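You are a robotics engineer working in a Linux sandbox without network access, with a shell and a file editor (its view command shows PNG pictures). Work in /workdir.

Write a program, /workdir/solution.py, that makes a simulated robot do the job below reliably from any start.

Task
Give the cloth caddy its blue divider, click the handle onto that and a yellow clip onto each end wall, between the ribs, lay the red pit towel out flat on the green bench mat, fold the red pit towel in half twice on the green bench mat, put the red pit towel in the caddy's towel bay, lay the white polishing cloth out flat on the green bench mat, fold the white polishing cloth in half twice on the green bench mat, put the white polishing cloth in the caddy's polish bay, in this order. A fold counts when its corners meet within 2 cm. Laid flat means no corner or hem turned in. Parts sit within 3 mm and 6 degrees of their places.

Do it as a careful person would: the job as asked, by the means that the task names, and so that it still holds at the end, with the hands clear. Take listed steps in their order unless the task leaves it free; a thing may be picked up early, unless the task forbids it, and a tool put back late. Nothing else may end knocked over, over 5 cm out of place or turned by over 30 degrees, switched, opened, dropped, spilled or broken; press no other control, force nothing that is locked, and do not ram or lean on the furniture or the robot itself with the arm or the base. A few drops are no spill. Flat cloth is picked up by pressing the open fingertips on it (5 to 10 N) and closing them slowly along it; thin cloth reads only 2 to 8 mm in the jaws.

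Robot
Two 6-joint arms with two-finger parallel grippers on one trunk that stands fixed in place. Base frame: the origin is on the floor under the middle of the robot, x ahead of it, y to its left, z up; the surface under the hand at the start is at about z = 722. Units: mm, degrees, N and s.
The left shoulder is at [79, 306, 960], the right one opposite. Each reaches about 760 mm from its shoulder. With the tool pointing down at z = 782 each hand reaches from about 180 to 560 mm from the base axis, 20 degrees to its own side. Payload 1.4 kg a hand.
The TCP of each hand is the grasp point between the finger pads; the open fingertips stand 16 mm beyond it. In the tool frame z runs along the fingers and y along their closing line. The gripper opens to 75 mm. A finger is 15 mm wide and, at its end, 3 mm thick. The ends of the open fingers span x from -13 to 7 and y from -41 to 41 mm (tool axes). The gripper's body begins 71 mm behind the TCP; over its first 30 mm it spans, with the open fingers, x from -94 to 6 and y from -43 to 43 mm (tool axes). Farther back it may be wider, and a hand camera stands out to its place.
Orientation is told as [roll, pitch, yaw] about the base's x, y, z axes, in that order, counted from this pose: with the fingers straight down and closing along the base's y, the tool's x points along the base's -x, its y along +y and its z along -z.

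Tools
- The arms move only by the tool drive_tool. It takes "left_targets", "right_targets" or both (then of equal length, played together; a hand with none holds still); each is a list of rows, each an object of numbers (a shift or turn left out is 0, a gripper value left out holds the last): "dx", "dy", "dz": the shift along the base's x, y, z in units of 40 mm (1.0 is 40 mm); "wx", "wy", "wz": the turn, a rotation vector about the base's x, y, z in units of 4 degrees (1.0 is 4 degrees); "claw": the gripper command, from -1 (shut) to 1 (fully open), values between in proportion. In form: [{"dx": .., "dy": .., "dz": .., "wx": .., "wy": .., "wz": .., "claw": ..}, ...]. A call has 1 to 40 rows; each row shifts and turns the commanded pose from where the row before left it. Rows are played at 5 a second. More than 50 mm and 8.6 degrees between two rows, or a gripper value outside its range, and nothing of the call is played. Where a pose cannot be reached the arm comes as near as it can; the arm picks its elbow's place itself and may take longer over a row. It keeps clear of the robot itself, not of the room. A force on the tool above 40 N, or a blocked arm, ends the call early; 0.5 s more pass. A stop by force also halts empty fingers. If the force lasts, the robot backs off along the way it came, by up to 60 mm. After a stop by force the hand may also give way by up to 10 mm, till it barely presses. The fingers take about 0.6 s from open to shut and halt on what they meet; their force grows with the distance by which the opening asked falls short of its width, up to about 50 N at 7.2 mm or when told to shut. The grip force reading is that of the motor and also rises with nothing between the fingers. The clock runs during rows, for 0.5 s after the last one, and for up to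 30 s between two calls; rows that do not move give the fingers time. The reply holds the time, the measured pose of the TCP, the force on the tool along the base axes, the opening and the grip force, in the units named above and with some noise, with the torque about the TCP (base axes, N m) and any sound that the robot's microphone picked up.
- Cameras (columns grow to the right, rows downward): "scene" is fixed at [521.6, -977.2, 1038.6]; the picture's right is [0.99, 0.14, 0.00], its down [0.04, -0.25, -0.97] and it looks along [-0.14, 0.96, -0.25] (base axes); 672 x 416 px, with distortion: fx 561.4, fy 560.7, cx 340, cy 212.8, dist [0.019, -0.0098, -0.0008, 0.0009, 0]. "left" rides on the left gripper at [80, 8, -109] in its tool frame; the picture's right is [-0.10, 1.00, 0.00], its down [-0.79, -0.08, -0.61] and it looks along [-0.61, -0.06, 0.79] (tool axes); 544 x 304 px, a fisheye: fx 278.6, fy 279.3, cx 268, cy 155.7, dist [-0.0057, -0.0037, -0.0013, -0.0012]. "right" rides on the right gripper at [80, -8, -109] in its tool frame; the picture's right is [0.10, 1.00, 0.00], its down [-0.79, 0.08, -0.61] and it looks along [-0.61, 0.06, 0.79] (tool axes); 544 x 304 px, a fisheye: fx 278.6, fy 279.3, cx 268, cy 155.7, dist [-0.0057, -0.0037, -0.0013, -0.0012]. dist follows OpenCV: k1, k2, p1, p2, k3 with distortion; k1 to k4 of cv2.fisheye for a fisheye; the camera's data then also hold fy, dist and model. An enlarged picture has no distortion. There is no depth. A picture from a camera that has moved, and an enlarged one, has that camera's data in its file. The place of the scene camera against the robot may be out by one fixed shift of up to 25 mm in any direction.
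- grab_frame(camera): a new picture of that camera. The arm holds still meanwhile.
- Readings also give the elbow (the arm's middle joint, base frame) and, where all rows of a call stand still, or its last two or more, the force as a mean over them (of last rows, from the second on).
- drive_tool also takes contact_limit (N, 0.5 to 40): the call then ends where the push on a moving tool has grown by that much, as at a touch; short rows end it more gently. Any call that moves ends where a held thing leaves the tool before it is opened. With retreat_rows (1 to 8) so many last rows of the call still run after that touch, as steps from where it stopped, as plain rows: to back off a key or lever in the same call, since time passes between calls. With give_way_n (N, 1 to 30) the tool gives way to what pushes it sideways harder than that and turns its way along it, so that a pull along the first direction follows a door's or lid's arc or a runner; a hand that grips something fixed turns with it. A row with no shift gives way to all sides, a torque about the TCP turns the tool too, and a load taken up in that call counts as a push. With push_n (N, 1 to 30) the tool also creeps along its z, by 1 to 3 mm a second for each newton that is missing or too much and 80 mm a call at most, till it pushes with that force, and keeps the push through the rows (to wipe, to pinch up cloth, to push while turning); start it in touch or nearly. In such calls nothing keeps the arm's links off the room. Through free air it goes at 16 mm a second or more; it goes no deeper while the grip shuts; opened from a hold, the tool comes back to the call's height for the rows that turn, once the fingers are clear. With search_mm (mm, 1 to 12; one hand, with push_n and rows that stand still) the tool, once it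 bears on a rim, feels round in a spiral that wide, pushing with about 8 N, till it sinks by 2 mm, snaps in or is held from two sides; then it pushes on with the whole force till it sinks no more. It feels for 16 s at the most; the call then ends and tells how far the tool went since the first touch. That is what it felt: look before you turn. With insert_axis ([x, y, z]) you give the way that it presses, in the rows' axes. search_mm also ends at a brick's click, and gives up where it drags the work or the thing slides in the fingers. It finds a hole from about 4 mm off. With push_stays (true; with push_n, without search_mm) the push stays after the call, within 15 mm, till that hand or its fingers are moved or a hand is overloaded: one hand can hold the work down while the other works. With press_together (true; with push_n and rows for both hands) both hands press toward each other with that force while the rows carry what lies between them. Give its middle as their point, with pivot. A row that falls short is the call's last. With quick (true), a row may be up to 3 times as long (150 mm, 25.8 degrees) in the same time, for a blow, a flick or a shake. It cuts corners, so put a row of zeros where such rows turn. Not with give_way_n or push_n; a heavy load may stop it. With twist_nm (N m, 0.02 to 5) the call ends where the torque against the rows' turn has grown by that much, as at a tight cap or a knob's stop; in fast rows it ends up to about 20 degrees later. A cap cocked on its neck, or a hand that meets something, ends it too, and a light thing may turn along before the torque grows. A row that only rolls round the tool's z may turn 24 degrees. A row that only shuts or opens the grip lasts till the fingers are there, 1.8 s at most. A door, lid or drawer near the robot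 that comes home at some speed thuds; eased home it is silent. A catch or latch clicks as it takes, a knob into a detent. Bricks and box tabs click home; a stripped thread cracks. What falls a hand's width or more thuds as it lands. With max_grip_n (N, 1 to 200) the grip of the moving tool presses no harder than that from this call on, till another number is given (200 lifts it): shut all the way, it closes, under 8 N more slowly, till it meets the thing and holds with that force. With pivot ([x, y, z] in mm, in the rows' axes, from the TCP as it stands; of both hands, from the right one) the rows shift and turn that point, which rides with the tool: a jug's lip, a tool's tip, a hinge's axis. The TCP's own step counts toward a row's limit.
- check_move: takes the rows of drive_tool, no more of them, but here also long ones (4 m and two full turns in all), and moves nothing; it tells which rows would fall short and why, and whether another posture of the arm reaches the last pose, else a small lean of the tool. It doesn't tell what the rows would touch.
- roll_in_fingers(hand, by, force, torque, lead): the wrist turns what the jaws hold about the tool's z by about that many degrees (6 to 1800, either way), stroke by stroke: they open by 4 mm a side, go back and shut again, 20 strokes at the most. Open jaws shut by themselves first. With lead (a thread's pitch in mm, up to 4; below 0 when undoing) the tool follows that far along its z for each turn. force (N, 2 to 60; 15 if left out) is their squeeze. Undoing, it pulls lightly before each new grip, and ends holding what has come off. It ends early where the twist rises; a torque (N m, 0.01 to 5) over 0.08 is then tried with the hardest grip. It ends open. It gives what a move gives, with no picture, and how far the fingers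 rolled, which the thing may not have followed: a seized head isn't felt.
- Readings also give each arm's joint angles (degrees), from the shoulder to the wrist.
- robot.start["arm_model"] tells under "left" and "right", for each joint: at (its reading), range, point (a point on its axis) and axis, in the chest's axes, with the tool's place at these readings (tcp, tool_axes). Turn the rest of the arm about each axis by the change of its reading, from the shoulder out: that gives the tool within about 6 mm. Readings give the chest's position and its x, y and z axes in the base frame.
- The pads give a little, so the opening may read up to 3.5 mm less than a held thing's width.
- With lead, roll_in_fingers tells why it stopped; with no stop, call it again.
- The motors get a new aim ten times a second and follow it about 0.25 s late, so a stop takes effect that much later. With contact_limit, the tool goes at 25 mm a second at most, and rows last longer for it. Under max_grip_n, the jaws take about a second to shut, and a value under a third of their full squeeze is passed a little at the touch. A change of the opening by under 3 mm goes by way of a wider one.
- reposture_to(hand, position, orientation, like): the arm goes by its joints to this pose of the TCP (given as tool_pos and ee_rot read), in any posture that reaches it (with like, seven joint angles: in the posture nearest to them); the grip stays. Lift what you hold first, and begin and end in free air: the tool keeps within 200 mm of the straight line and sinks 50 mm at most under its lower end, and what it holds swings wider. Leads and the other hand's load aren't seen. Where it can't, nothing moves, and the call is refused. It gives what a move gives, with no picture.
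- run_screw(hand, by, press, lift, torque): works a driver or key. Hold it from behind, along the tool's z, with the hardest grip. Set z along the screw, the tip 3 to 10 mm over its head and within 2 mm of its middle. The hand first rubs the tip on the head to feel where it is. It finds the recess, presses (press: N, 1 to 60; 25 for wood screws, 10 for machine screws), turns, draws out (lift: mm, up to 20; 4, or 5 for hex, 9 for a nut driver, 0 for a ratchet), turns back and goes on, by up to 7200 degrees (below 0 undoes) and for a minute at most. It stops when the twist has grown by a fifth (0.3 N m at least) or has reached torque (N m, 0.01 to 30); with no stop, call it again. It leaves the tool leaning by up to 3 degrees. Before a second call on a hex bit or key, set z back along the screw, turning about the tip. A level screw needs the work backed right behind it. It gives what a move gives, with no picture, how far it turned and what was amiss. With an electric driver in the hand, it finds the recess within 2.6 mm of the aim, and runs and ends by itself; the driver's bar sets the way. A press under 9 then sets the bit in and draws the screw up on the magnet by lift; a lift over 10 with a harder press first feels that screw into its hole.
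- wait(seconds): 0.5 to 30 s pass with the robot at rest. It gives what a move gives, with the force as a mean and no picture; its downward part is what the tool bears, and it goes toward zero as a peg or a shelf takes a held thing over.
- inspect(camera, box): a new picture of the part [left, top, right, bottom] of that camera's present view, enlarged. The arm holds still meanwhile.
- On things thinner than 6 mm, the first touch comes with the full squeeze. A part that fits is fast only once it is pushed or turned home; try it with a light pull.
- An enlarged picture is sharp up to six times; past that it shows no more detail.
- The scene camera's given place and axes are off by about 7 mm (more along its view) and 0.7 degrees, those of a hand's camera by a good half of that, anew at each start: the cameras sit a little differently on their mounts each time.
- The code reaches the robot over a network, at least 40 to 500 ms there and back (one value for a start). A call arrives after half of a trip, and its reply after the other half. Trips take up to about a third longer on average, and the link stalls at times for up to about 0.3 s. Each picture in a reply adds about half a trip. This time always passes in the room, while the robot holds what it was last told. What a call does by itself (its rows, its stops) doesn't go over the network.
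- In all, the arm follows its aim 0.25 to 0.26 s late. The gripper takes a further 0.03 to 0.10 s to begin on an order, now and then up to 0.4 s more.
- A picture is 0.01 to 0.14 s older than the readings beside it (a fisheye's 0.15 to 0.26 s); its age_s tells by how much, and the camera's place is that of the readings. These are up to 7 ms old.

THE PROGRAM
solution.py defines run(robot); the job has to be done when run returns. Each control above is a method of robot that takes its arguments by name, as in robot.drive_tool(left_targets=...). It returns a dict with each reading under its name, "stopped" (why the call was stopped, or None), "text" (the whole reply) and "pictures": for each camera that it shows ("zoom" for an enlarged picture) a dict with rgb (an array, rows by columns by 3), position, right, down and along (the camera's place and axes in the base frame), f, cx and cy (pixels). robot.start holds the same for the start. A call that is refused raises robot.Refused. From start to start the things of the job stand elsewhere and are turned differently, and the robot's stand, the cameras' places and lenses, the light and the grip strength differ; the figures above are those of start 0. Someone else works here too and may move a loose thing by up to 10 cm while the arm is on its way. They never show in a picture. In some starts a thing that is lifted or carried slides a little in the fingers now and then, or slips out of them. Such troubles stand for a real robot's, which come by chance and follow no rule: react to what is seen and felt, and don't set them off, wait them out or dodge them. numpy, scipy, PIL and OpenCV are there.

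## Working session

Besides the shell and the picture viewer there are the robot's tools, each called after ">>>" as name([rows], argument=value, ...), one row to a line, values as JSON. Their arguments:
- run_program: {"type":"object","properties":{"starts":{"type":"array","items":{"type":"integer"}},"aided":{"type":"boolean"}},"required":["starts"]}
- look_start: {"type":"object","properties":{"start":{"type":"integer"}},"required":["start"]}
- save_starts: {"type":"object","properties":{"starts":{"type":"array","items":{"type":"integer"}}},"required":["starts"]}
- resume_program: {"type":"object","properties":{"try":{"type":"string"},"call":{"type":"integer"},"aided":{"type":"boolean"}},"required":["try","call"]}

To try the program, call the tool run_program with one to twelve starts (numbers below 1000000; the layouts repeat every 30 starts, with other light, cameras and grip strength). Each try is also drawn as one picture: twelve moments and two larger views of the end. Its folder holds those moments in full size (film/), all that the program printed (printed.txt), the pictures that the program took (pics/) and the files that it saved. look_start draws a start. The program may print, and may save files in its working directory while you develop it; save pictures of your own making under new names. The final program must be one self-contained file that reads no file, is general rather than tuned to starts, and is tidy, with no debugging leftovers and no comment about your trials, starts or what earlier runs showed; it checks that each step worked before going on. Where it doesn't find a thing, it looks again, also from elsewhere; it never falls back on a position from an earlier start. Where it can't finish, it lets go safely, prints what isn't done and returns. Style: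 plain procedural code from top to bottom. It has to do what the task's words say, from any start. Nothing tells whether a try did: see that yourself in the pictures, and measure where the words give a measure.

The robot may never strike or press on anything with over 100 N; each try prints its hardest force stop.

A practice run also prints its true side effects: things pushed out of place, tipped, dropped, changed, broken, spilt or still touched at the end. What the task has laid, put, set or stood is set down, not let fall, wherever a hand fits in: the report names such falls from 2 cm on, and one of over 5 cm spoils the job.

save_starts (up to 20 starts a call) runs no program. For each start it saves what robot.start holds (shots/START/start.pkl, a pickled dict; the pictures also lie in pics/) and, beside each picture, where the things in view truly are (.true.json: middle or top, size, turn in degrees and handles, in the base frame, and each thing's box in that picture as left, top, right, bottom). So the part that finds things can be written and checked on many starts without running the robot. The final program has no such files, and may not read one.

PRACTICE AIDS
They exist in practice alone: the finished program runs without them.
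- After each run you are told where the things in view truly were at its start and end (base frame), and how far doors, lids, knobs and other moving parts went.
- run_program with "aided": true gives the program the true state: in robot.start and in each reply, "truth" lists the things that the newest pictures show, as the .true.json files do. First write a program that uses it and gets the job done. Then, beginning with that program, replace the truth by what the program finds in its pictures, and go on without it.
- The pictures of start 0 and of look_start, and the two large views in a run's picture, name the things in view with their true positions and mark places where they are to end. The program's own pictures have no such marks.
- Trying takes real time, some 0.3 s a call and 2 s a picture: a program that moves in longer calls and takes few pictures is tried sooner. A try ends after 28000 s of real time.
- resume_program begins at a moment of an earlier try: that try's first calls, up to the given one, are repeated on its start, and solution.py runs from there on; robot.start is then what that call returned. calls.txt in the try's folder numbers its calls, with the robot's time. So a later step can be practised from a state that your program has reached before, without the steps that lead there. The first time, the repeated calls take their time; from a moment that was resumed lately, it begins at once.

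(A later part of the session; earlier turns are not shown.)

```bash
cd /workdir; sed -n 1,520p src/d_cloth.py
```

```text
# ---------------------------------------------------------------- seeing cloth

CELL = 1.5  # the size of a pixel in a cloth's map
EAST, NORTH = np.array([1.0, 0.0, 0.0]), np.array([0.0, 1.0, 0.0])
V = dict(grasp=56, depth=56, shift=1, comb=8, hold=32, slope=0.45)
# Layer: how high one layer lies. Shadow: the contrast at a layer's edge. Aim: how far beyond the middle each hand pinches for the
# first fold. Skew: where the bottom corners should lie from the top ones after it, since thick layers shift in the second fold.
# Bite: how far the flap of the second fold unrolls beyond the fingertips.
TOWEL = {'name': 'red pit towel', 'colour': 'red', 'bay': 'towel', 'side': 260.0, 'layer': 6.0, 'springy': True, 'shadow': 0.08,
         'aim': (-5, -11), 'skew': [[-8, -7], [4, -7]], 'bite': 49}
POLISHER = {'name': 'white polishing cloth', 'colour': 'white', 'bay': 'polish', 'side': 258.0, 'layer': 2.0, 'springy': False, 'shadow': 0.04,
            'aim': (-2, -9), 'skew': [[0, -2], [0, -2]], 'bite': 43}


def on_mat(x, y, height=0.0):
    return place(frame('mat'), [x, y, MAT_TOP + height])


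def work_spot():
    """The place on the mat for the middle of an open cloth, where both hands reach it best."""
    return on_mat(np.clip(418 - frame('mat')[0][0], -24, 24), 8)


def cloth_evidence(view, cloth, grid):
    """Above zero where the line of sight to a point of a grid meets the cloth."""
    evidence = sample(tint(view, cloth['colour']), project(view, grid))
    behind = sight_crossing(view, grid, TABLE)
    evidence[local(frame('mat'), behind)[..., 0] < -MAT[0] / 2 - 28] = -1
    evidence[over_caddy(view, grid, RIM, 9) | over_caddy(view, grid, TABLE, 7)] = -1
    if cloth['colour'] == 'white':
        evidence[sample(np.float32(cover(view, place(S['holder'][0], box_corners(S['holder'][1])))), project(view, grid)) > 0] = -1
    return evidence


def map_cloth(view, cloth, centre):
    """The cloth as a view shows it from above: its outline, its area and each point's depth inside it. None if it isn't there."""
    grid = ground(centre, 330, CELL)
    evidence = cloth_evidence(view, cloth, grid)
    wood = np.uint8((sample(tint(view, 'wood'), project(view, grid)) > 0) | (sample(tint(view, 'green'), project(view, grid)) > 0))
    wood = cv2.morphologyEx(wood, cv2.MORPH_OPEN, np.ones((7, 7)))
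    if not wood.any():
        return None
    bench = cv2.fillConvexPoly(np.zeros_like(wood), cv2.convexHull(cv2.findNonZero(wood)), 1)
    mask = cv2.morphologyEx(np.uint8(evidence > 0) * bench, cv2.MORPH_OPEN, cv2.getStructuringElement(cv2.MORPH_CROSS, (3, 3)))
    contours = cv2.findContours(cv2.morphologyEx(mask, cv2.MORPH_CLOSE, np.ones((5, 5))), cv2.RETR_EXTERNAL, cv2.CHAIN_APPROX_NONE)[0]
    contour = max(contours, key=cv2.contourArea, default=None)
    if contour is None or cv2.contourArea(contour) * CELL ** 2 < 0.1 * cloth['side'] ** 2:
        return None
    mask = cv2.drawContours(np.zeros_like(mask), [contour], 0, 1, -1)
    outline = grid[contour[::-1, 0, 1], contour[::-1, 0, 0]]
    outline = (np.roll(outline, 1, 0) + 2 * outline + np.roll(outline, -1, 0)) / 4
    run = np.r_[0, np.cumsum(length(np.diff(outline, axis=0)))]
    outline = np.column_stack([np.interp(np.arange(run[-1]), run, axis) for axis in outline.T])
    unseen = cv2.dilate(np.uint8(np.isnan(evidence)), np.ones((5, 5)))
    light = cv2.GaussianBlur(np.log(np.nan_to_num(sample(view['rgb'].sum(2), project(view, grid))) + 10), (0, 0), 0.7)
    return {'grid': grid, 'depth': cv2.distanceTransform(mask, cv2.DIST_L2, 5) * CELL, 'outline': outline, 'view': view,
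            'creases': cv2.morphologyEx(light, cv2.MORPH_BLACKHAT, np.ones((7, 7))),
            'middle': grid[mask > 0].mean(0), 'open': mask.sum() * (CELL / cloth['side']) ** 2, 'whole': (unseen & mask).sum() < 12}


def depth_at(shape, points):
    cells = np.clip(((points - shape['grid'][0, 0])[..., :2] / CELL).round().astype(int), 0, len(shape['grid']) - 1)
    return shape['depth'][cells[..., 1], cells[..., 0]]


def see_cloth(cloth, near, layers=1):
    """Maps the cloth from above with the right camera, searching the bench for it if need be."""
    for centre in [near, on_mat(70, -250), on_mat(0, 0), on_mat(230, -120), on_mat(-60, -280)]:
        shape = None
        for height in (435 - 45 * layers, 420, 460):
            park('left')
            travel('right', sight_pose('right', centre, height, slant=0.13 if layers == 1 else 0.2), 75)
            stagger()
            view = look('right', BELOW)
            loosen('mat', 0.5)
            locate(view, 7, ('mat',), 0.4)
            shape = map_cloth(view, cloth, at_height(centre, MAT_TOP + 1 + layers * cloth['layer'] / 2))
            if not shape or shape['whole'] and length((shape['middle'] - centre) * FLAT) < 110:
                break
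            centre = at_height(shape['middle'], MAT_TOP)
        if shape:
            note_shape(cloth, shape)
            return shape
    raise RuntimeError(f"the {cloth['name']} was not found")


def bends(outline, reach):
    """By how much the outline turns at each point, judged over a length to either side."""
    before, after = outline - np.roll(outline, reach, 0), np.roll(outline, -reach, 0) - outline
    return wrap(bearing(after.T) - bearing(before.T))


def cloth_tips(shape):
    """The outline's points, each with how much it looks like one of the cloth's own corners, from 0 to 1."""
    outline = shape['outline']
    near, far = bends(outline, 8), bends(outline, 26)
    strength, found = near + far, []
    for index in np.argsort(-strength):
        if strength[index] < 65 or len(found) == 7:
            break
        if all(abs(wrap(index - tip['index'], len(outline))) > 24 for tip in found):
            creases = shape['creases'][(length(shape['grid'] - outline[index]) < 50) & (shape['depth'] > 5)]
            roughness = np.sqrt(creases @ creases / (len(creases) + 1))
            odds = np.exp(0.063 * min(near[index], 85) - 0.02 * abs(far[index] - 90) - 5) / (roughness + 0.01) ** 0.65
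            found.append({'index': index, 'point': outline[index], 'likeness': odds / (1 + odds),
                          'inward': unit(outline[index - 26] + outline[(index + 26) % len(outline)] - 2 * outline[index])})
    return found


def four_sides(shape, ahead=EAST):
    """The corners of the four-sided figure that best follows the outline, and how far the outline strays from it.

    Facing ahead, the corners run: far left, near left, near right, far right."""
    outline = shape['outline']
    corners = np.c_[cv2.boxPoints(cv2.minAreaRect(np.float32(outline[:, :2]))), [MAT_TOP] * 4]
    corners = corners[np.argsort(bearing((corners - corners.mean(0)).T))]
    corners = max((np.roll(corners, shift, 0) for shift in range(4)), key=lambda order: unit(order[0] - order[1]) @ ahead)
    for _ in range(3):
        ways = np.roll(corners, -1, 0) - corners
        across = np.cross(unit(ways)[:, None], outline - corners[:, None])[..., 2]
        along = ((outline - corners[:, None]) * ways[:, None]).sum(2) / length(ways)[:, None] ** 2
        lines = []
        for side in range(4):
            points = outline[(np.abs(across).argmin(0) == side) & (np.abs(along[side] - 0.5) < 0.42), :2]
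            if len(points) < 10:
                return corners, np.inf
            dx, dy, x, y = cv2.fitLine(np.float32(points), cv2.DIST_HUBER, 0, 0.01, 0.01)[:, 0]
            lines.append([dy, -dx, dx * y - dy * x])
        crossings = np.cross(np.roll(lines, 1, 0), lines).astype(float)
        if np.abs(crossings[:, 2]).min() < 0.5:
            return corners, np.inf
        corners = np.c_[crossings[:, :2] / crossings[:, 2:], [MAT_TOP] * 4]
    blunt = length((outline - corners[:, None]) * FLAT).min(1).max()
    return corners, max(np.abs(across).min(0).max(), 0.7 * blunt)


def outermost(shape, corners):
    """The points of the outline that reach farthest toward the corners of a four-sided figure."""
    outward = unit(corners - np.roll(corners, 1, 0)) + unit(corners - np.roll(corners, -1, 0))
    return shape['outline'][(shape['outline'] @ outward.T).argmax(0)]


def sides_of(corners):
    return length(np.roll(corners, -1, 0) - corners)


def look_closer(shape, point, radius):
    """An enlarged picture of the cloth round a point, from where the right hand stands. It is taken again while it is washed out."""
    ray, lens, views = local(compose(tool('right'), S['mount']['right']), point), S['lens'], []
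    half = lens['f'] * np.arctan(radius / length(ray))
    x, y = np.clip([lens['cx'], lens['cy']] + lens['f'] * np.arctan2(length(ray[:2]), ray[2]) * unit(ray[:2]), [half, 8], [543 - half, 295])
    while len(views) < 4 and (not views or views[-1][0] > 247):
        view = look('right', [int(x - half), int(y - 8), int(x + half), int(y + 8)])
        views.append((np.percentile(np.nan_to_num(sample(view['rgb'].mean(2), project(view, shape['grid'])))[shape['depth'] > 0], 70), view))
    return min(views, key=lambda taken: taken[0])[1]


def border_of(colours, inward):
    """For rows of colours that cross from the mat onto cloth, the column where the cloth begins. Inward: about how far in each one lies."""
    red, green, _ = np.median(colours[np.abs(inward - 6) < 2], 0) + np.median(colours[np.abs(inward + 6) < 2], 0)
    outside = np.where(np.abs(inward) > 7, inward < 0, colours[..., 0] * green < colours[..., 1] * red)
    return np.cumsum(outside - 0.5, 1).argmax(1)


def top_edge(view, shape, cloth, start, end, most):
    """Follows a side of folded cloth counterclockwise. Gives points of the outline, and of the top layer's edge, which shows by its shadow."""
    along, depths = unit(end - start), np.arange(-36, 70, 0.5)
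    line = start + np.arange(6, length(end - start) - 5)[:, None] * along
    grid = line[:, None] + depths[:, None] * np.cross(UP, along)
    colours = cv2.blur(np.nan_to_num(sample(view['rgb'], project(view, grid))), (1, 5))[2::4]
    border = depths[border_of(colours, depths - depths[(depth_at(shape, grid[2::4]) > 0).argmax(1), None])]
    inset, light = depths - border[:, None], cv2.GaussianBlur(np.log(colours @ np.float32([2, 0, 1]) + 30), (7, 1), 1)
    sharp, soft = (np.roll(light, -span, 1) - np.roll(light, span, 1) for span in (3, 9))
    trough = 2 * np.roll(cv2.morphologyEx(light, cv2.MORPH_BLACKHAT, np.ones((1, 21))), 3, 1) + (inset > 6)
    steps = np.clip(np.minimum(sharp - np.maximum(soft, 0) / 3, trough) / cloth['shadow'], -0.3, 1) - inset / 300 - np.maximum(inset - most, 0) / 25
    scores = cv2.blur(cv2.dilate(np.where(inset < 2.5, 0.4 * (inset > -1.5), steps), np.ones((1, 5))), (3, 1))
    share, curves = np.linspace(0, 1, len(border)), np.mgrid[-24:58:1.0, -24:58:1.0, -9:10:1.5].reshape(3, -1).T  # both ends and the bow
    curves = curves[(np.abs(curves[:, 0] - curves[:, 1]) < 8 + len(border)) & (np.abs(curves[:, 2]) < len(border) / 6)]
    paths = curves @ [1 - share, share, 4 * share * (1 - share)]
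    totals = scores[np.arange(len(border)), (2 * (paths - depths[0])).round().astype(int)].mean(1) - np.abs(curves[:, 2]) / 250
    return [line[2::4] + np.outer(path, np.cross(UP, along)) for path in (border, np.maximum(border, paths[totals.argmax()]))]


def hems(view, shape, cloth, ahead):
    """The top and the bottom hem of cloth folded once, each as its right and its left corner. Ahead: from the fold to the hems.

    Where the top half hides the bottom hem, that is placed by the length of cloth left for it."""
    corners = four_sides(shape, ahead)[0] + 1.5 * cloth['layer'] * UP
    pose = (corners[0] + corners[3]) / 2, yaw(bearing(corners[0] - corners[3]) - 90)
    border, reaches, margins = local(pose, shape['outline']), [], []
    excess = np.maximum(np.ptp(border[:, :2], axis=0) * [2, 1] - cloth['side'], 0)
    outline, edge = local(pose, top_edge(view, shape, cloth, corners[3], corners[0], excess[0] + 16))
    ends = np.percentile(border[border[:, 0] > -70, 1], [2, 98])
    for y in ends + [20, -20]:
        near = np.argsort(np.abs(edge[:, 1] - y))[:5]
        reaches.append(np.median(edge[near, 0]))
        shown, width = np.median((outline - edge)[near, 0]), reaches[-1] - border[np.abs(border[:, 1] - y) < 8, 0].min()
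        margins.append(shown if shown > 2 else min(0, cloth['side'] - cloth['layer'] - 2 * width))
    sides = [local(pose, top_edge(view, shape, cloth, corners[side], corners[side + 1], excess[1] + 6))[..., 1] for side in (0, 2)]
    shown = sum(np.median((outer - inner)[part]) for (outer, inner), part in zip(sides, (slice(4, 14), slice(-14, -4))))
    slip = 0.16 * (margins[0] - margins[1]) + np.clip(shown, -excess[1] - 1, excess[1] + 1)
    top = np.c_[reaches, ends - [min(slip, 0), max(slip, 0)], [0, 0]]
    return place(pose, top), place(pose, top + np.c_[margins, [slip, slip], [0, 0]])


def loose_corners(view, shape, cloth, way):
    """Of cloth folded twice: the top layer's corner, and the two points beside it where the layers below reach farthest."""
    corners = four_sides(shape, way)[0] + (3 * cloth['layer'] + 4) * UP
    pose = corners[3], yaw(bearing(way))
    side = local(pose, top_edge(view, shape, cloth, corners[3] + 85 * unit(corners[2] - corners[3]), corners[3] + 10 * unit(corners[2] - corners[3]), 30))
    end = local(pose, top_edge(view, shape, cloth, corners[3], corners[3] + 50 * unit(corners[0] - corners[3]), 40))
    top = np.zeros(3)
    for _ in range(3):
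        top[0] = np.interp(top[1] + 4, end[1, :, 1], end[1, :, 0])
        top[1] = np.interp(top[0] - 4, side[1, :, 0], side[1, :, 1])
    outline = local(pose, shape['outline'])
    outline = outline[(outline[:, 0] > top[0] - 6) & (outline[:, 1] < top[1] + 30)]
    return place(pose, [top, *outline[(outline @ np.array([[1, -0.4, 0], [0.4, -1, 0]]).T).argmax(0)]] if len(outline) else [top] * 3)


# ---------------------------------------------------------------- holding cloth

def obstacles():
    return caddy_walls() + fitted_parts() + [S['holder']]


def strain(hand, pose, shape, boxes):
    """A cost that grows as a pose nears the arm's limits, the robot's trunk or a thing on the bench. Also gives the arm's balls."""
    balls, points = balls_at(hand, pose), place(pose, shape)
    room = clearance(points, boxes) if points[:, 2].min() < TABLE + 90 else 99
    return max(0, 3 - reserve(hand, pose)) ** 2 + max(0, 14 - trunk_room(balls)) ** 2 + 4 * max(0, 7 - room) ** 2, balls


def crowding(left, right):
    return (np.maximum(0, 26 - arms_apart(left, right)) ** 3).sum(axis=(-1, -2)) ** (2 / 3) / 3


def upper_hand(hand, gap):
    points = hand_points(hand, gap)
    return points[points[:, 2] < 2][::2]


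def touches(hand, inner, outer):
    """The ways to set the open fingertips down on two points, each with its cost."""
    gap, found = length(outer - inner) - 3, []
    shape, boxes = upper_hand(hand, gap), obstacles()
    for side in (1, -1):
        across = side * unit(outer - inner)
        down = unit(across * across[2] - UP)
        for tilt in (0, 12, 22, 30, 36, 40, 44, 48, 52, -12, -24):
            rotation = turn(-tilt * across) @ np.column_stack([np.cross(across, down), across, down])
            pose = (inner + outer) / 2 - rotation @ TIP, rotation
            if reserve(hand, pose) > -6:
                cost, balls = strain(hand, pose, shape, boxes)
                if cost < 90:
                    found.append({'hand': hand, 'inner': inner, 'outer': outer, 'side': side, 'pose': pose, 'gap': gap,
                                  'cost': cost / 20 + max(tilt, -2 * tilt) / 30, 'balls': balls + (inner - outer) * [0.6, 0.6, 0]})
    return found


def best_pair(lefts, rights):
    """The cheapest pinch for each hand such that the arms stay apart, and their cost."""
    if not lefts or not rights:
        return np.inf, None
    lefts, rights = (sorted(found, key=lambda pinch: pinch['cost'])[:70] for found in (lefts, rights))
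    balls, costs = np.array([pinch['balls'] for pinch in rights]), np.array([pinch['cost'] for pinch in rights])
    gaps = np.array([arms_apart(pinch['balls'], balls).min(axis=(1, 2)) for pinch in lefts])
    costs = np.where(gaps > 12, (np.maximum(0, 45 - gaps) / 14) ** 2 + costs + [[pinch['cost']] for pinch in lefts], np.inf)
    left, right = np.unravel_index(costs.argmin(), costs.shape)
    return costs.min(), [lefts[left], rights[right]] if costs.min() < np.inf else None


def roomy(ends, gap=24, now=True):
    """Poses with the fingertips at the given points, turned from the given rotations as far as makes room. Also gives the strain left."""
    poses = {hand: leaning(hand, *ends[hand]) for hand in ends}
    shapes, boxes = {hand: upper_hand(hand, max(gap, S['claw'][hand])) for hand in ends}, obstacles()
    states = {hand: strain(hand, poses[hand], shapes[hand], boxes) if hand in ends else (0, balls_at(hand, goal(hand) if now else parking(hand))) for hand in SIDE}
    cost = states['left'][0] + states['right'][0] + crowding(states['left'][1], states['right'][1])
    for _ in range(30):
        best = cost - 2, None, None
        for hand in ends if cost > 4 else ():
            for axis in np.r_[np.eye(3), -np.eye(3)]:
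                pose = pivoted(poses[hand], ends[hand][0], 4 * axis)
                trial = dict(states, **{hand: strain(hand, pose, shapes[hand], boxes)})
                total = trial['left'][0] + trial['right'][0] + crowding(trial['left'][1], trial['right'][1])
                if total < best[0]:
                    best = total, dict(poses, **{hand: pose}), trial
        if not best[1]:
            break
        cost, poses, states = best
    return poses, cost


def carry_cloth(ends, step=35, claw=None, push=None):
    """Queues straight moves of the fingertips to points; each hand takes up the given rotation as nearly as it can."""
    last, _ = roomy(ends)
    count = max(rows_needed(hand, last[hand], step) for hand in ends)
    longest = max(len(queue) for queue in S['queue'].values())
    for hand in ends:
        pause(hand, longest - len(S['queue'][hand]))
    for rest in range(count, 0, -1):
        poses = last if rest == 1 else roomy({hand: (((rest - 1) * place(goal(hand), TIP) + ends[hand][0]) / rest,
                                                     pose_at(hand, ((rest - 1) * S['goal'][hand] + joints_for(hand, last[hand])) / rest)[1]) for hand in ends})[0]
        for hand, pose in poses.items():
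            plan(hand, pose, None if claw is None else S['claw'][hand] + (claw - S['claw'][hand]) / rest, rows=1,
                 push=None if push is None else S['push'][hand] + (push - S['push'][hand]) / rest)


def shift_hands(hands, shift, step=35, **options):
    carry_cloth({hand: (place(goal(hand), TIP) + shift, goal(hand)[1]) for hand in hands}, step, **options)


def has_cloth(hand):
    return 1.3 < opening(hand) < 30 and S['reply'][hand + '_grasp_force'] > 4


def approach(pinches):
    """Brings the open hands over their pinches, and a hand that has none out of the way. Tells whether they got there."""
    poses = {pinch['hand']: pinch['pose'] for pinch in pinches}
    apart = {hand: pivoted(raised(pose, 105), arm_base(hand), 7 * SIDE[hand] * (len(poses) - 1) * UP) for hand, pose in poses.items()}
    ends = {hand: (place(pose, TIP), pose[1]) for hand, pose in apart.items()}
    above = roomy(ends)[0] if len(ends) == 2 else {hand: leaning(hand, *end) for hand, end in ends.items()}
    for pinch in pinches:
        travel(pinch['hand'], above[pinch['hand']], pinch['gap'])
    for hand in SIDE.keys() - poses.keys():
        park(hand)
    stagger()
    for height, step in ((66, 30), (26, 22), (12, 8)):
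        carry_cloth({hand: (place(pose, TIP) + height * UP, pose[1]) for hand, pose in poses.items()}, step)
    plan_together({hand: raised(pose, 10) for hand, pose in poses.items()})
    return play()


def press_on(pinches, exact):
    """Queues setting the fingertips down on the cloth, from just over their places."""
    for pinch in pinches:
        hand, pose = pinch['hand'], pinch['pose']
        if exact:
            hover(hand, pose, 9)
            line_up(hand, pose, tolerance=1.1)
        else:
            plan(hand, shifted(pose, 0.6 * (place(pose, TIP) - tips(hand)).clip(-6, 6) * FLAT), rows=2)
    for pinch in pinches:
        hand, level = pinch['hand'], place(pinch['pose'], TIP)[2]
        if exact:
            dip(hand, tips(hand)[2] - level, 2)
        plan(hand, raised(goal(hand), 0.6 * (MAT_TOP - level)), rows=2, push=-pinch.get('force', 6) * UP)


def pinch_up(pinches, exact=False):
    """Presses the open fingertips on the cloth, closes them along it and lifts a little. Tells whether every hand has cloth."""
    todo = pinches if approach(pinches) else []
    for again in range(2) if todo else ():
        if again:
            todo = [dict(pinch, force=9, pose=shifted(pinch['pose'], 5 * pinch['inward'])) for pinch in todo]
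            for pinch in todo:
                plan(pinch['hand'], claw=min(75, pinch['gap'] + 14), rows=2)
                plan(pinch['hand'], raised(pinch['pose'], 22), rows=2)
            play()
        press_on(todo, exact)
        for pinch in todo:
            hand = pinch['hand']
            plan(hand, shifted(goal(hand), pinch['shift'] * (pinch['inner'] - pinch['outer']) * FLAT / 2), 0, rows=int(3 + todo[0]['gap'] / 8))
            pause(hand, 2)
        play()
        note_pinch('shut', todo)
        for pinch in todo:
            relax(pinch['hand'])
            plan(pinch['hand'], raised(goal(pinch['hand']), 16), rows=2)
        play()
        note_pinch('lifted', todo)
        todo = [pinch for pinch in pinches if not has_cloth(pinch['hand'])]
        if not todo:
            return True
    drop_cloth([pinch['hand'] for pinch in pinches])
    return False


def drop_cloth(hands, gap=26, away=np.zeros(3)):
    """Opens hands that hold cloth close over the bench, brushes the pinched-up ridge over along a way, and lifts them."""
    for hand in hands:
        plan(hand, claw=max(gap, opening(hand) + 14 * has_cloth(hand)), rows=2)
        pause(hand, 1)
    shift_hands(hands, 0.7 * away, 10)
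    shift_hands(hands, 0.3 * away + 14 * UP, 12)
    for _ in range(3):
        shift_hands(hands, 50 * UP, 26, claw=max(gap, 44))
        if play():
            break


def put_back(hands):
    """Lowers whatever cloth hangs from the hands onto the mat and lets go."""
    middle = np.mean([tips(hand) for hand in hands], 0)
    holding = np.mean([tips(hand) for hand in hands if has_cloth(hand)] or [middle], 0)
    shift_hands(hands, at_height(work_spot() + [-40, 0, 0], max(middle[2], MAT_TOP + 200)) - (middle + holding) / 2, 25)
    play()
    shift_hands(hands, (MAT_TOP + 45 - min(tips(hand)[2] for hand in hands)) * UP, 25)
    play()
    drop_cloth(hands, 40)


def carried(hands):
    """Runs the queued carrying. If it is cut short, sets the cloth down on the mat and tells so."""
    if play():
        return True
    put_back(hands)
    return False


def upright(rotation):
    """The rotation with its lean taken out."""
    return turn(unit(np.cross(rotation[:, 2], -UP)) * np.degrees(np.arccos(np.clip(-rotation[2, 2], -1, 1)))) @ rotation


def lay(ends, way, drop, drag):
    """Lays cloth that hangs by a drop down along a way, so that the fingertips end as given (point, rotation)."""
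    for back, height, step in ((drop + drag, drop + 30, 35), (drop + drag, drop + 16, 5), (drop + drag - 60, drop - 22, 22), (30, 42, 26), (0, 0, 16)):
        carry_cloth({hand: (at_height(point - way * back, max(MAT_TOP + height, point[2])), rotation) for hand, (point, rotation) in ends.items()}, step)
    return carried(list(ends))


def smooth_out(pinch, way, level, force, share):
    """Undoes a pinch that has been brought just over its place: the fingers open along the cloth while the hand goes on by a share of that."""
    hand, gap = pinch['hand'], min(75, pinch['gap'] + 6)
    note_held('placed', [pinch])
    carry_cloth({hand: (at_height(place(goal(hand), TIP), level), goal(hand)[1])}, 7, push=-force * UP)
    out = goal(hand)[1][:, 1] * pinch['side'] * FLAT
    shift_hands([hand], (out - 2 * min(0, out @ way) * way) * share * gap, 5, claw=gap)
    shift_hands([hand], 5 * UP, push=np.zeros(3))
    drop_cloth([hand], gap)


# ---------------------------------------------------------------- laying cloth out flat

def pinch_point(shape, target, across, margin):
    """The point nearest to a target at which both open fingertips stand on the cloth, or None."""
    points = ground(at_height(target, MAT_TOP), 39 + length(across), CELL).reshape(-1, 3)
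    points = points[np.minimum(depth_at(shape, points + across), depth_at(shape, points - across)) >= margin]
    return points[length(points - target).argmin()] if len(points) else None


def tip_pinches(hand, shape, tip, margin=7):
    """The ways for a hand to pinch up a tip of the cloth. The jaws close along a hem: a pinch along the diagonal kinks a corner."""
    found = []
    for angle in range(-75, 91, 15):
        across = yaw(angle) @ tip['inward'] * 23
        point = pinch_point(shape, tip['point'], across, margin)
        for pinch in [] if point is None else touches(hand, point + across, point - across):
            found.append(dict(pinch, tip=tip['point'], inward=tip['inward'], shift=min(1, 1.4 * np.cos(np.radians(angle))),
                              cost=pinch['cost'] + (length(point - tip['point']) - 5) / 15 + max(0, 30 - abs(angle)) / 8))
    return found


def cheapest(cloth, pinches):
    if not pinches:
        raise RuntimeError(f"the {cloth['name']} lies out of reach")
    return min(pinches, key=lambda pinch: pinch['cost'])


def pull_in(cloth, shape):
    """Draws the cloth's nearest corner onto the mat, where the left hand reaches it."""
    pinch = cheapest(cloth, [dict(pinch, cost=pinch['cost'] - 5 * tip['likeness'] - pinch['shift'] + length(tip['point'] - on_mat(0, 400)) / 25)
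                             for tip in cloth_tips(shape) for pinch in tip_pinches('right', shape, tip)])
    target = on_mat(np.clip(local(frame('mat'), pinch['inner'])[0] / 2 - 65, -80, 50), 20, 14)
    way = unit((target - pinch['inner']) * FLAT)
    rotation = yaw(np.clip(wrap(bearing(way) - bearing(-pinch['inward'])), -60, 60)) @ upright(pinch['pose'][1])
    if pinch_up([pinch]):
        shift_hands(['right'], 25 * UP + 25 * way)
        carry_cloth({'right': (target - 30 * way + 15 * UP, rotation)}, 30)
        carry_cloth({'right': (target, rotation)}, 16)
        if carried(['right']):
            smooth_out(pinch, way, MAT_TOP + 3, 2, 0.5)


def drag_out(cloth, shape, corner=None):
    """Lifts the cloth by one tip with the right hand and trails it out across the mat. A corner hangs lowest and lands first.

    Given a corner of folded cloth, it pinches well inside of that, where only the top layer comes up."""
    tips_seen = cloth_tips(shape) if corner is None else sorted(cloth_tips(shape), key=lambda tip: length(tip['point'] - corner))[:1]
    pinch = cheapest(cloth, [dict(pinch, cost=pinch['cost'] - 4 * tip['likeness'] - pinch['shift'] - length(tip['point'] - shape['middle']) / 25)
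                             for tip in tips_seen for pinch in tip_pinches('right', shape, tip, 7 if corner is None else 22)])
    if corner is not None:
        pinch.update(pose=raised(pinch['pose'], cloth['layer'] / shape['open']), force=3.5)
    if not pinch_up([pinch]):
        return
    way = frame('mat')[1] @ yaw(-38)[:, 0]
    rotation = yaw(wrap(bearing(way) - bearing(pinch['inward']), 180)) @ upright(pinch['pose'][1])
    carry_cloth({'right': (at_height((pinch['tip'] + shape['middle']) / 2, MAT_TOP + 290), upright(pinch['pose'][1]))})
    if lay({'right': (work_spot() + 175 * way + 18 * UP, rotation)}, way, 1.41 * cloth['side'] - 50, 10):
        drop_cloth(['right'], 36, 22 * way)


def hem_merit(cloth, shape, tips_seen, first, second):
    """How likely two tips are to be the ends of one hem, and how clean and long that is."""
    count, apart = len(shape['outline']), length(first['point'] - second['point'])
    arc, share = wrap(second['index'] - first['index'], count), apart / cloth['side']
    between = sum(tip['likeness'] for tip in tips_seen if 0 < wrap(tip['index'] - first['index'], count) / arc < 1)
    corners = first['likeness'] * second['likeness'] + 0.25 * max(first['likeness'], second['likeness'])
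    return corners * np.interp(share, [0.3, 0.9, 0.99, 1.05, 1.2, 1.5], [0.25, 0.75, 1, 1, 0.1, 0.05]) / (between + min(abs(arc) / apart, 2))


def choose_corners(cloth, shape):
    """The pinches on the two tips that are likeliest to be the ends of one hem, or None."""
    tips_seen = cloth_tips(shape)
    note_tips(cloth, tips_seen)
    pairs = [(hem_merit(cloth, shape, tips_seen, left, right), left, right) for left in tips_seen for right in tips_seen
             if length(left['point'] - right['point']) > 95 and abs(wrap(bearing(left['point'] - right['point']) - 110)) < 100]
    best, ways = (0.02, None), {}
    for merit, left, right in sorted(pairs, key=lambda pair: -pair[0]):
        if merit <= best[0]:
            break
        line, options = unit(left['point'] - right['point']), []
        for hand, tip in zip(SIDE, (left, right)):
            if (hand, tip['index']) not in ways:
                ways[hand, tip['index']] = tip_pinches(hand, shape, tip)
            options.append([])
            for pinch in ways[hand, tip['index']]:
                spin = wrap(bearing(-pinch['pose'][1][:, 0]) + 90 - bearing(line) - outward(hand, work_spot() + 115 * SIDE[hand] * NORTH))
                options[-1].append(dict(pinch, cost=pinch['cost'] + 4 * (pinch['pose'][1][:, 1] @ line) ** 2 + max(0, abs(spin) - 102) / 15))
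```

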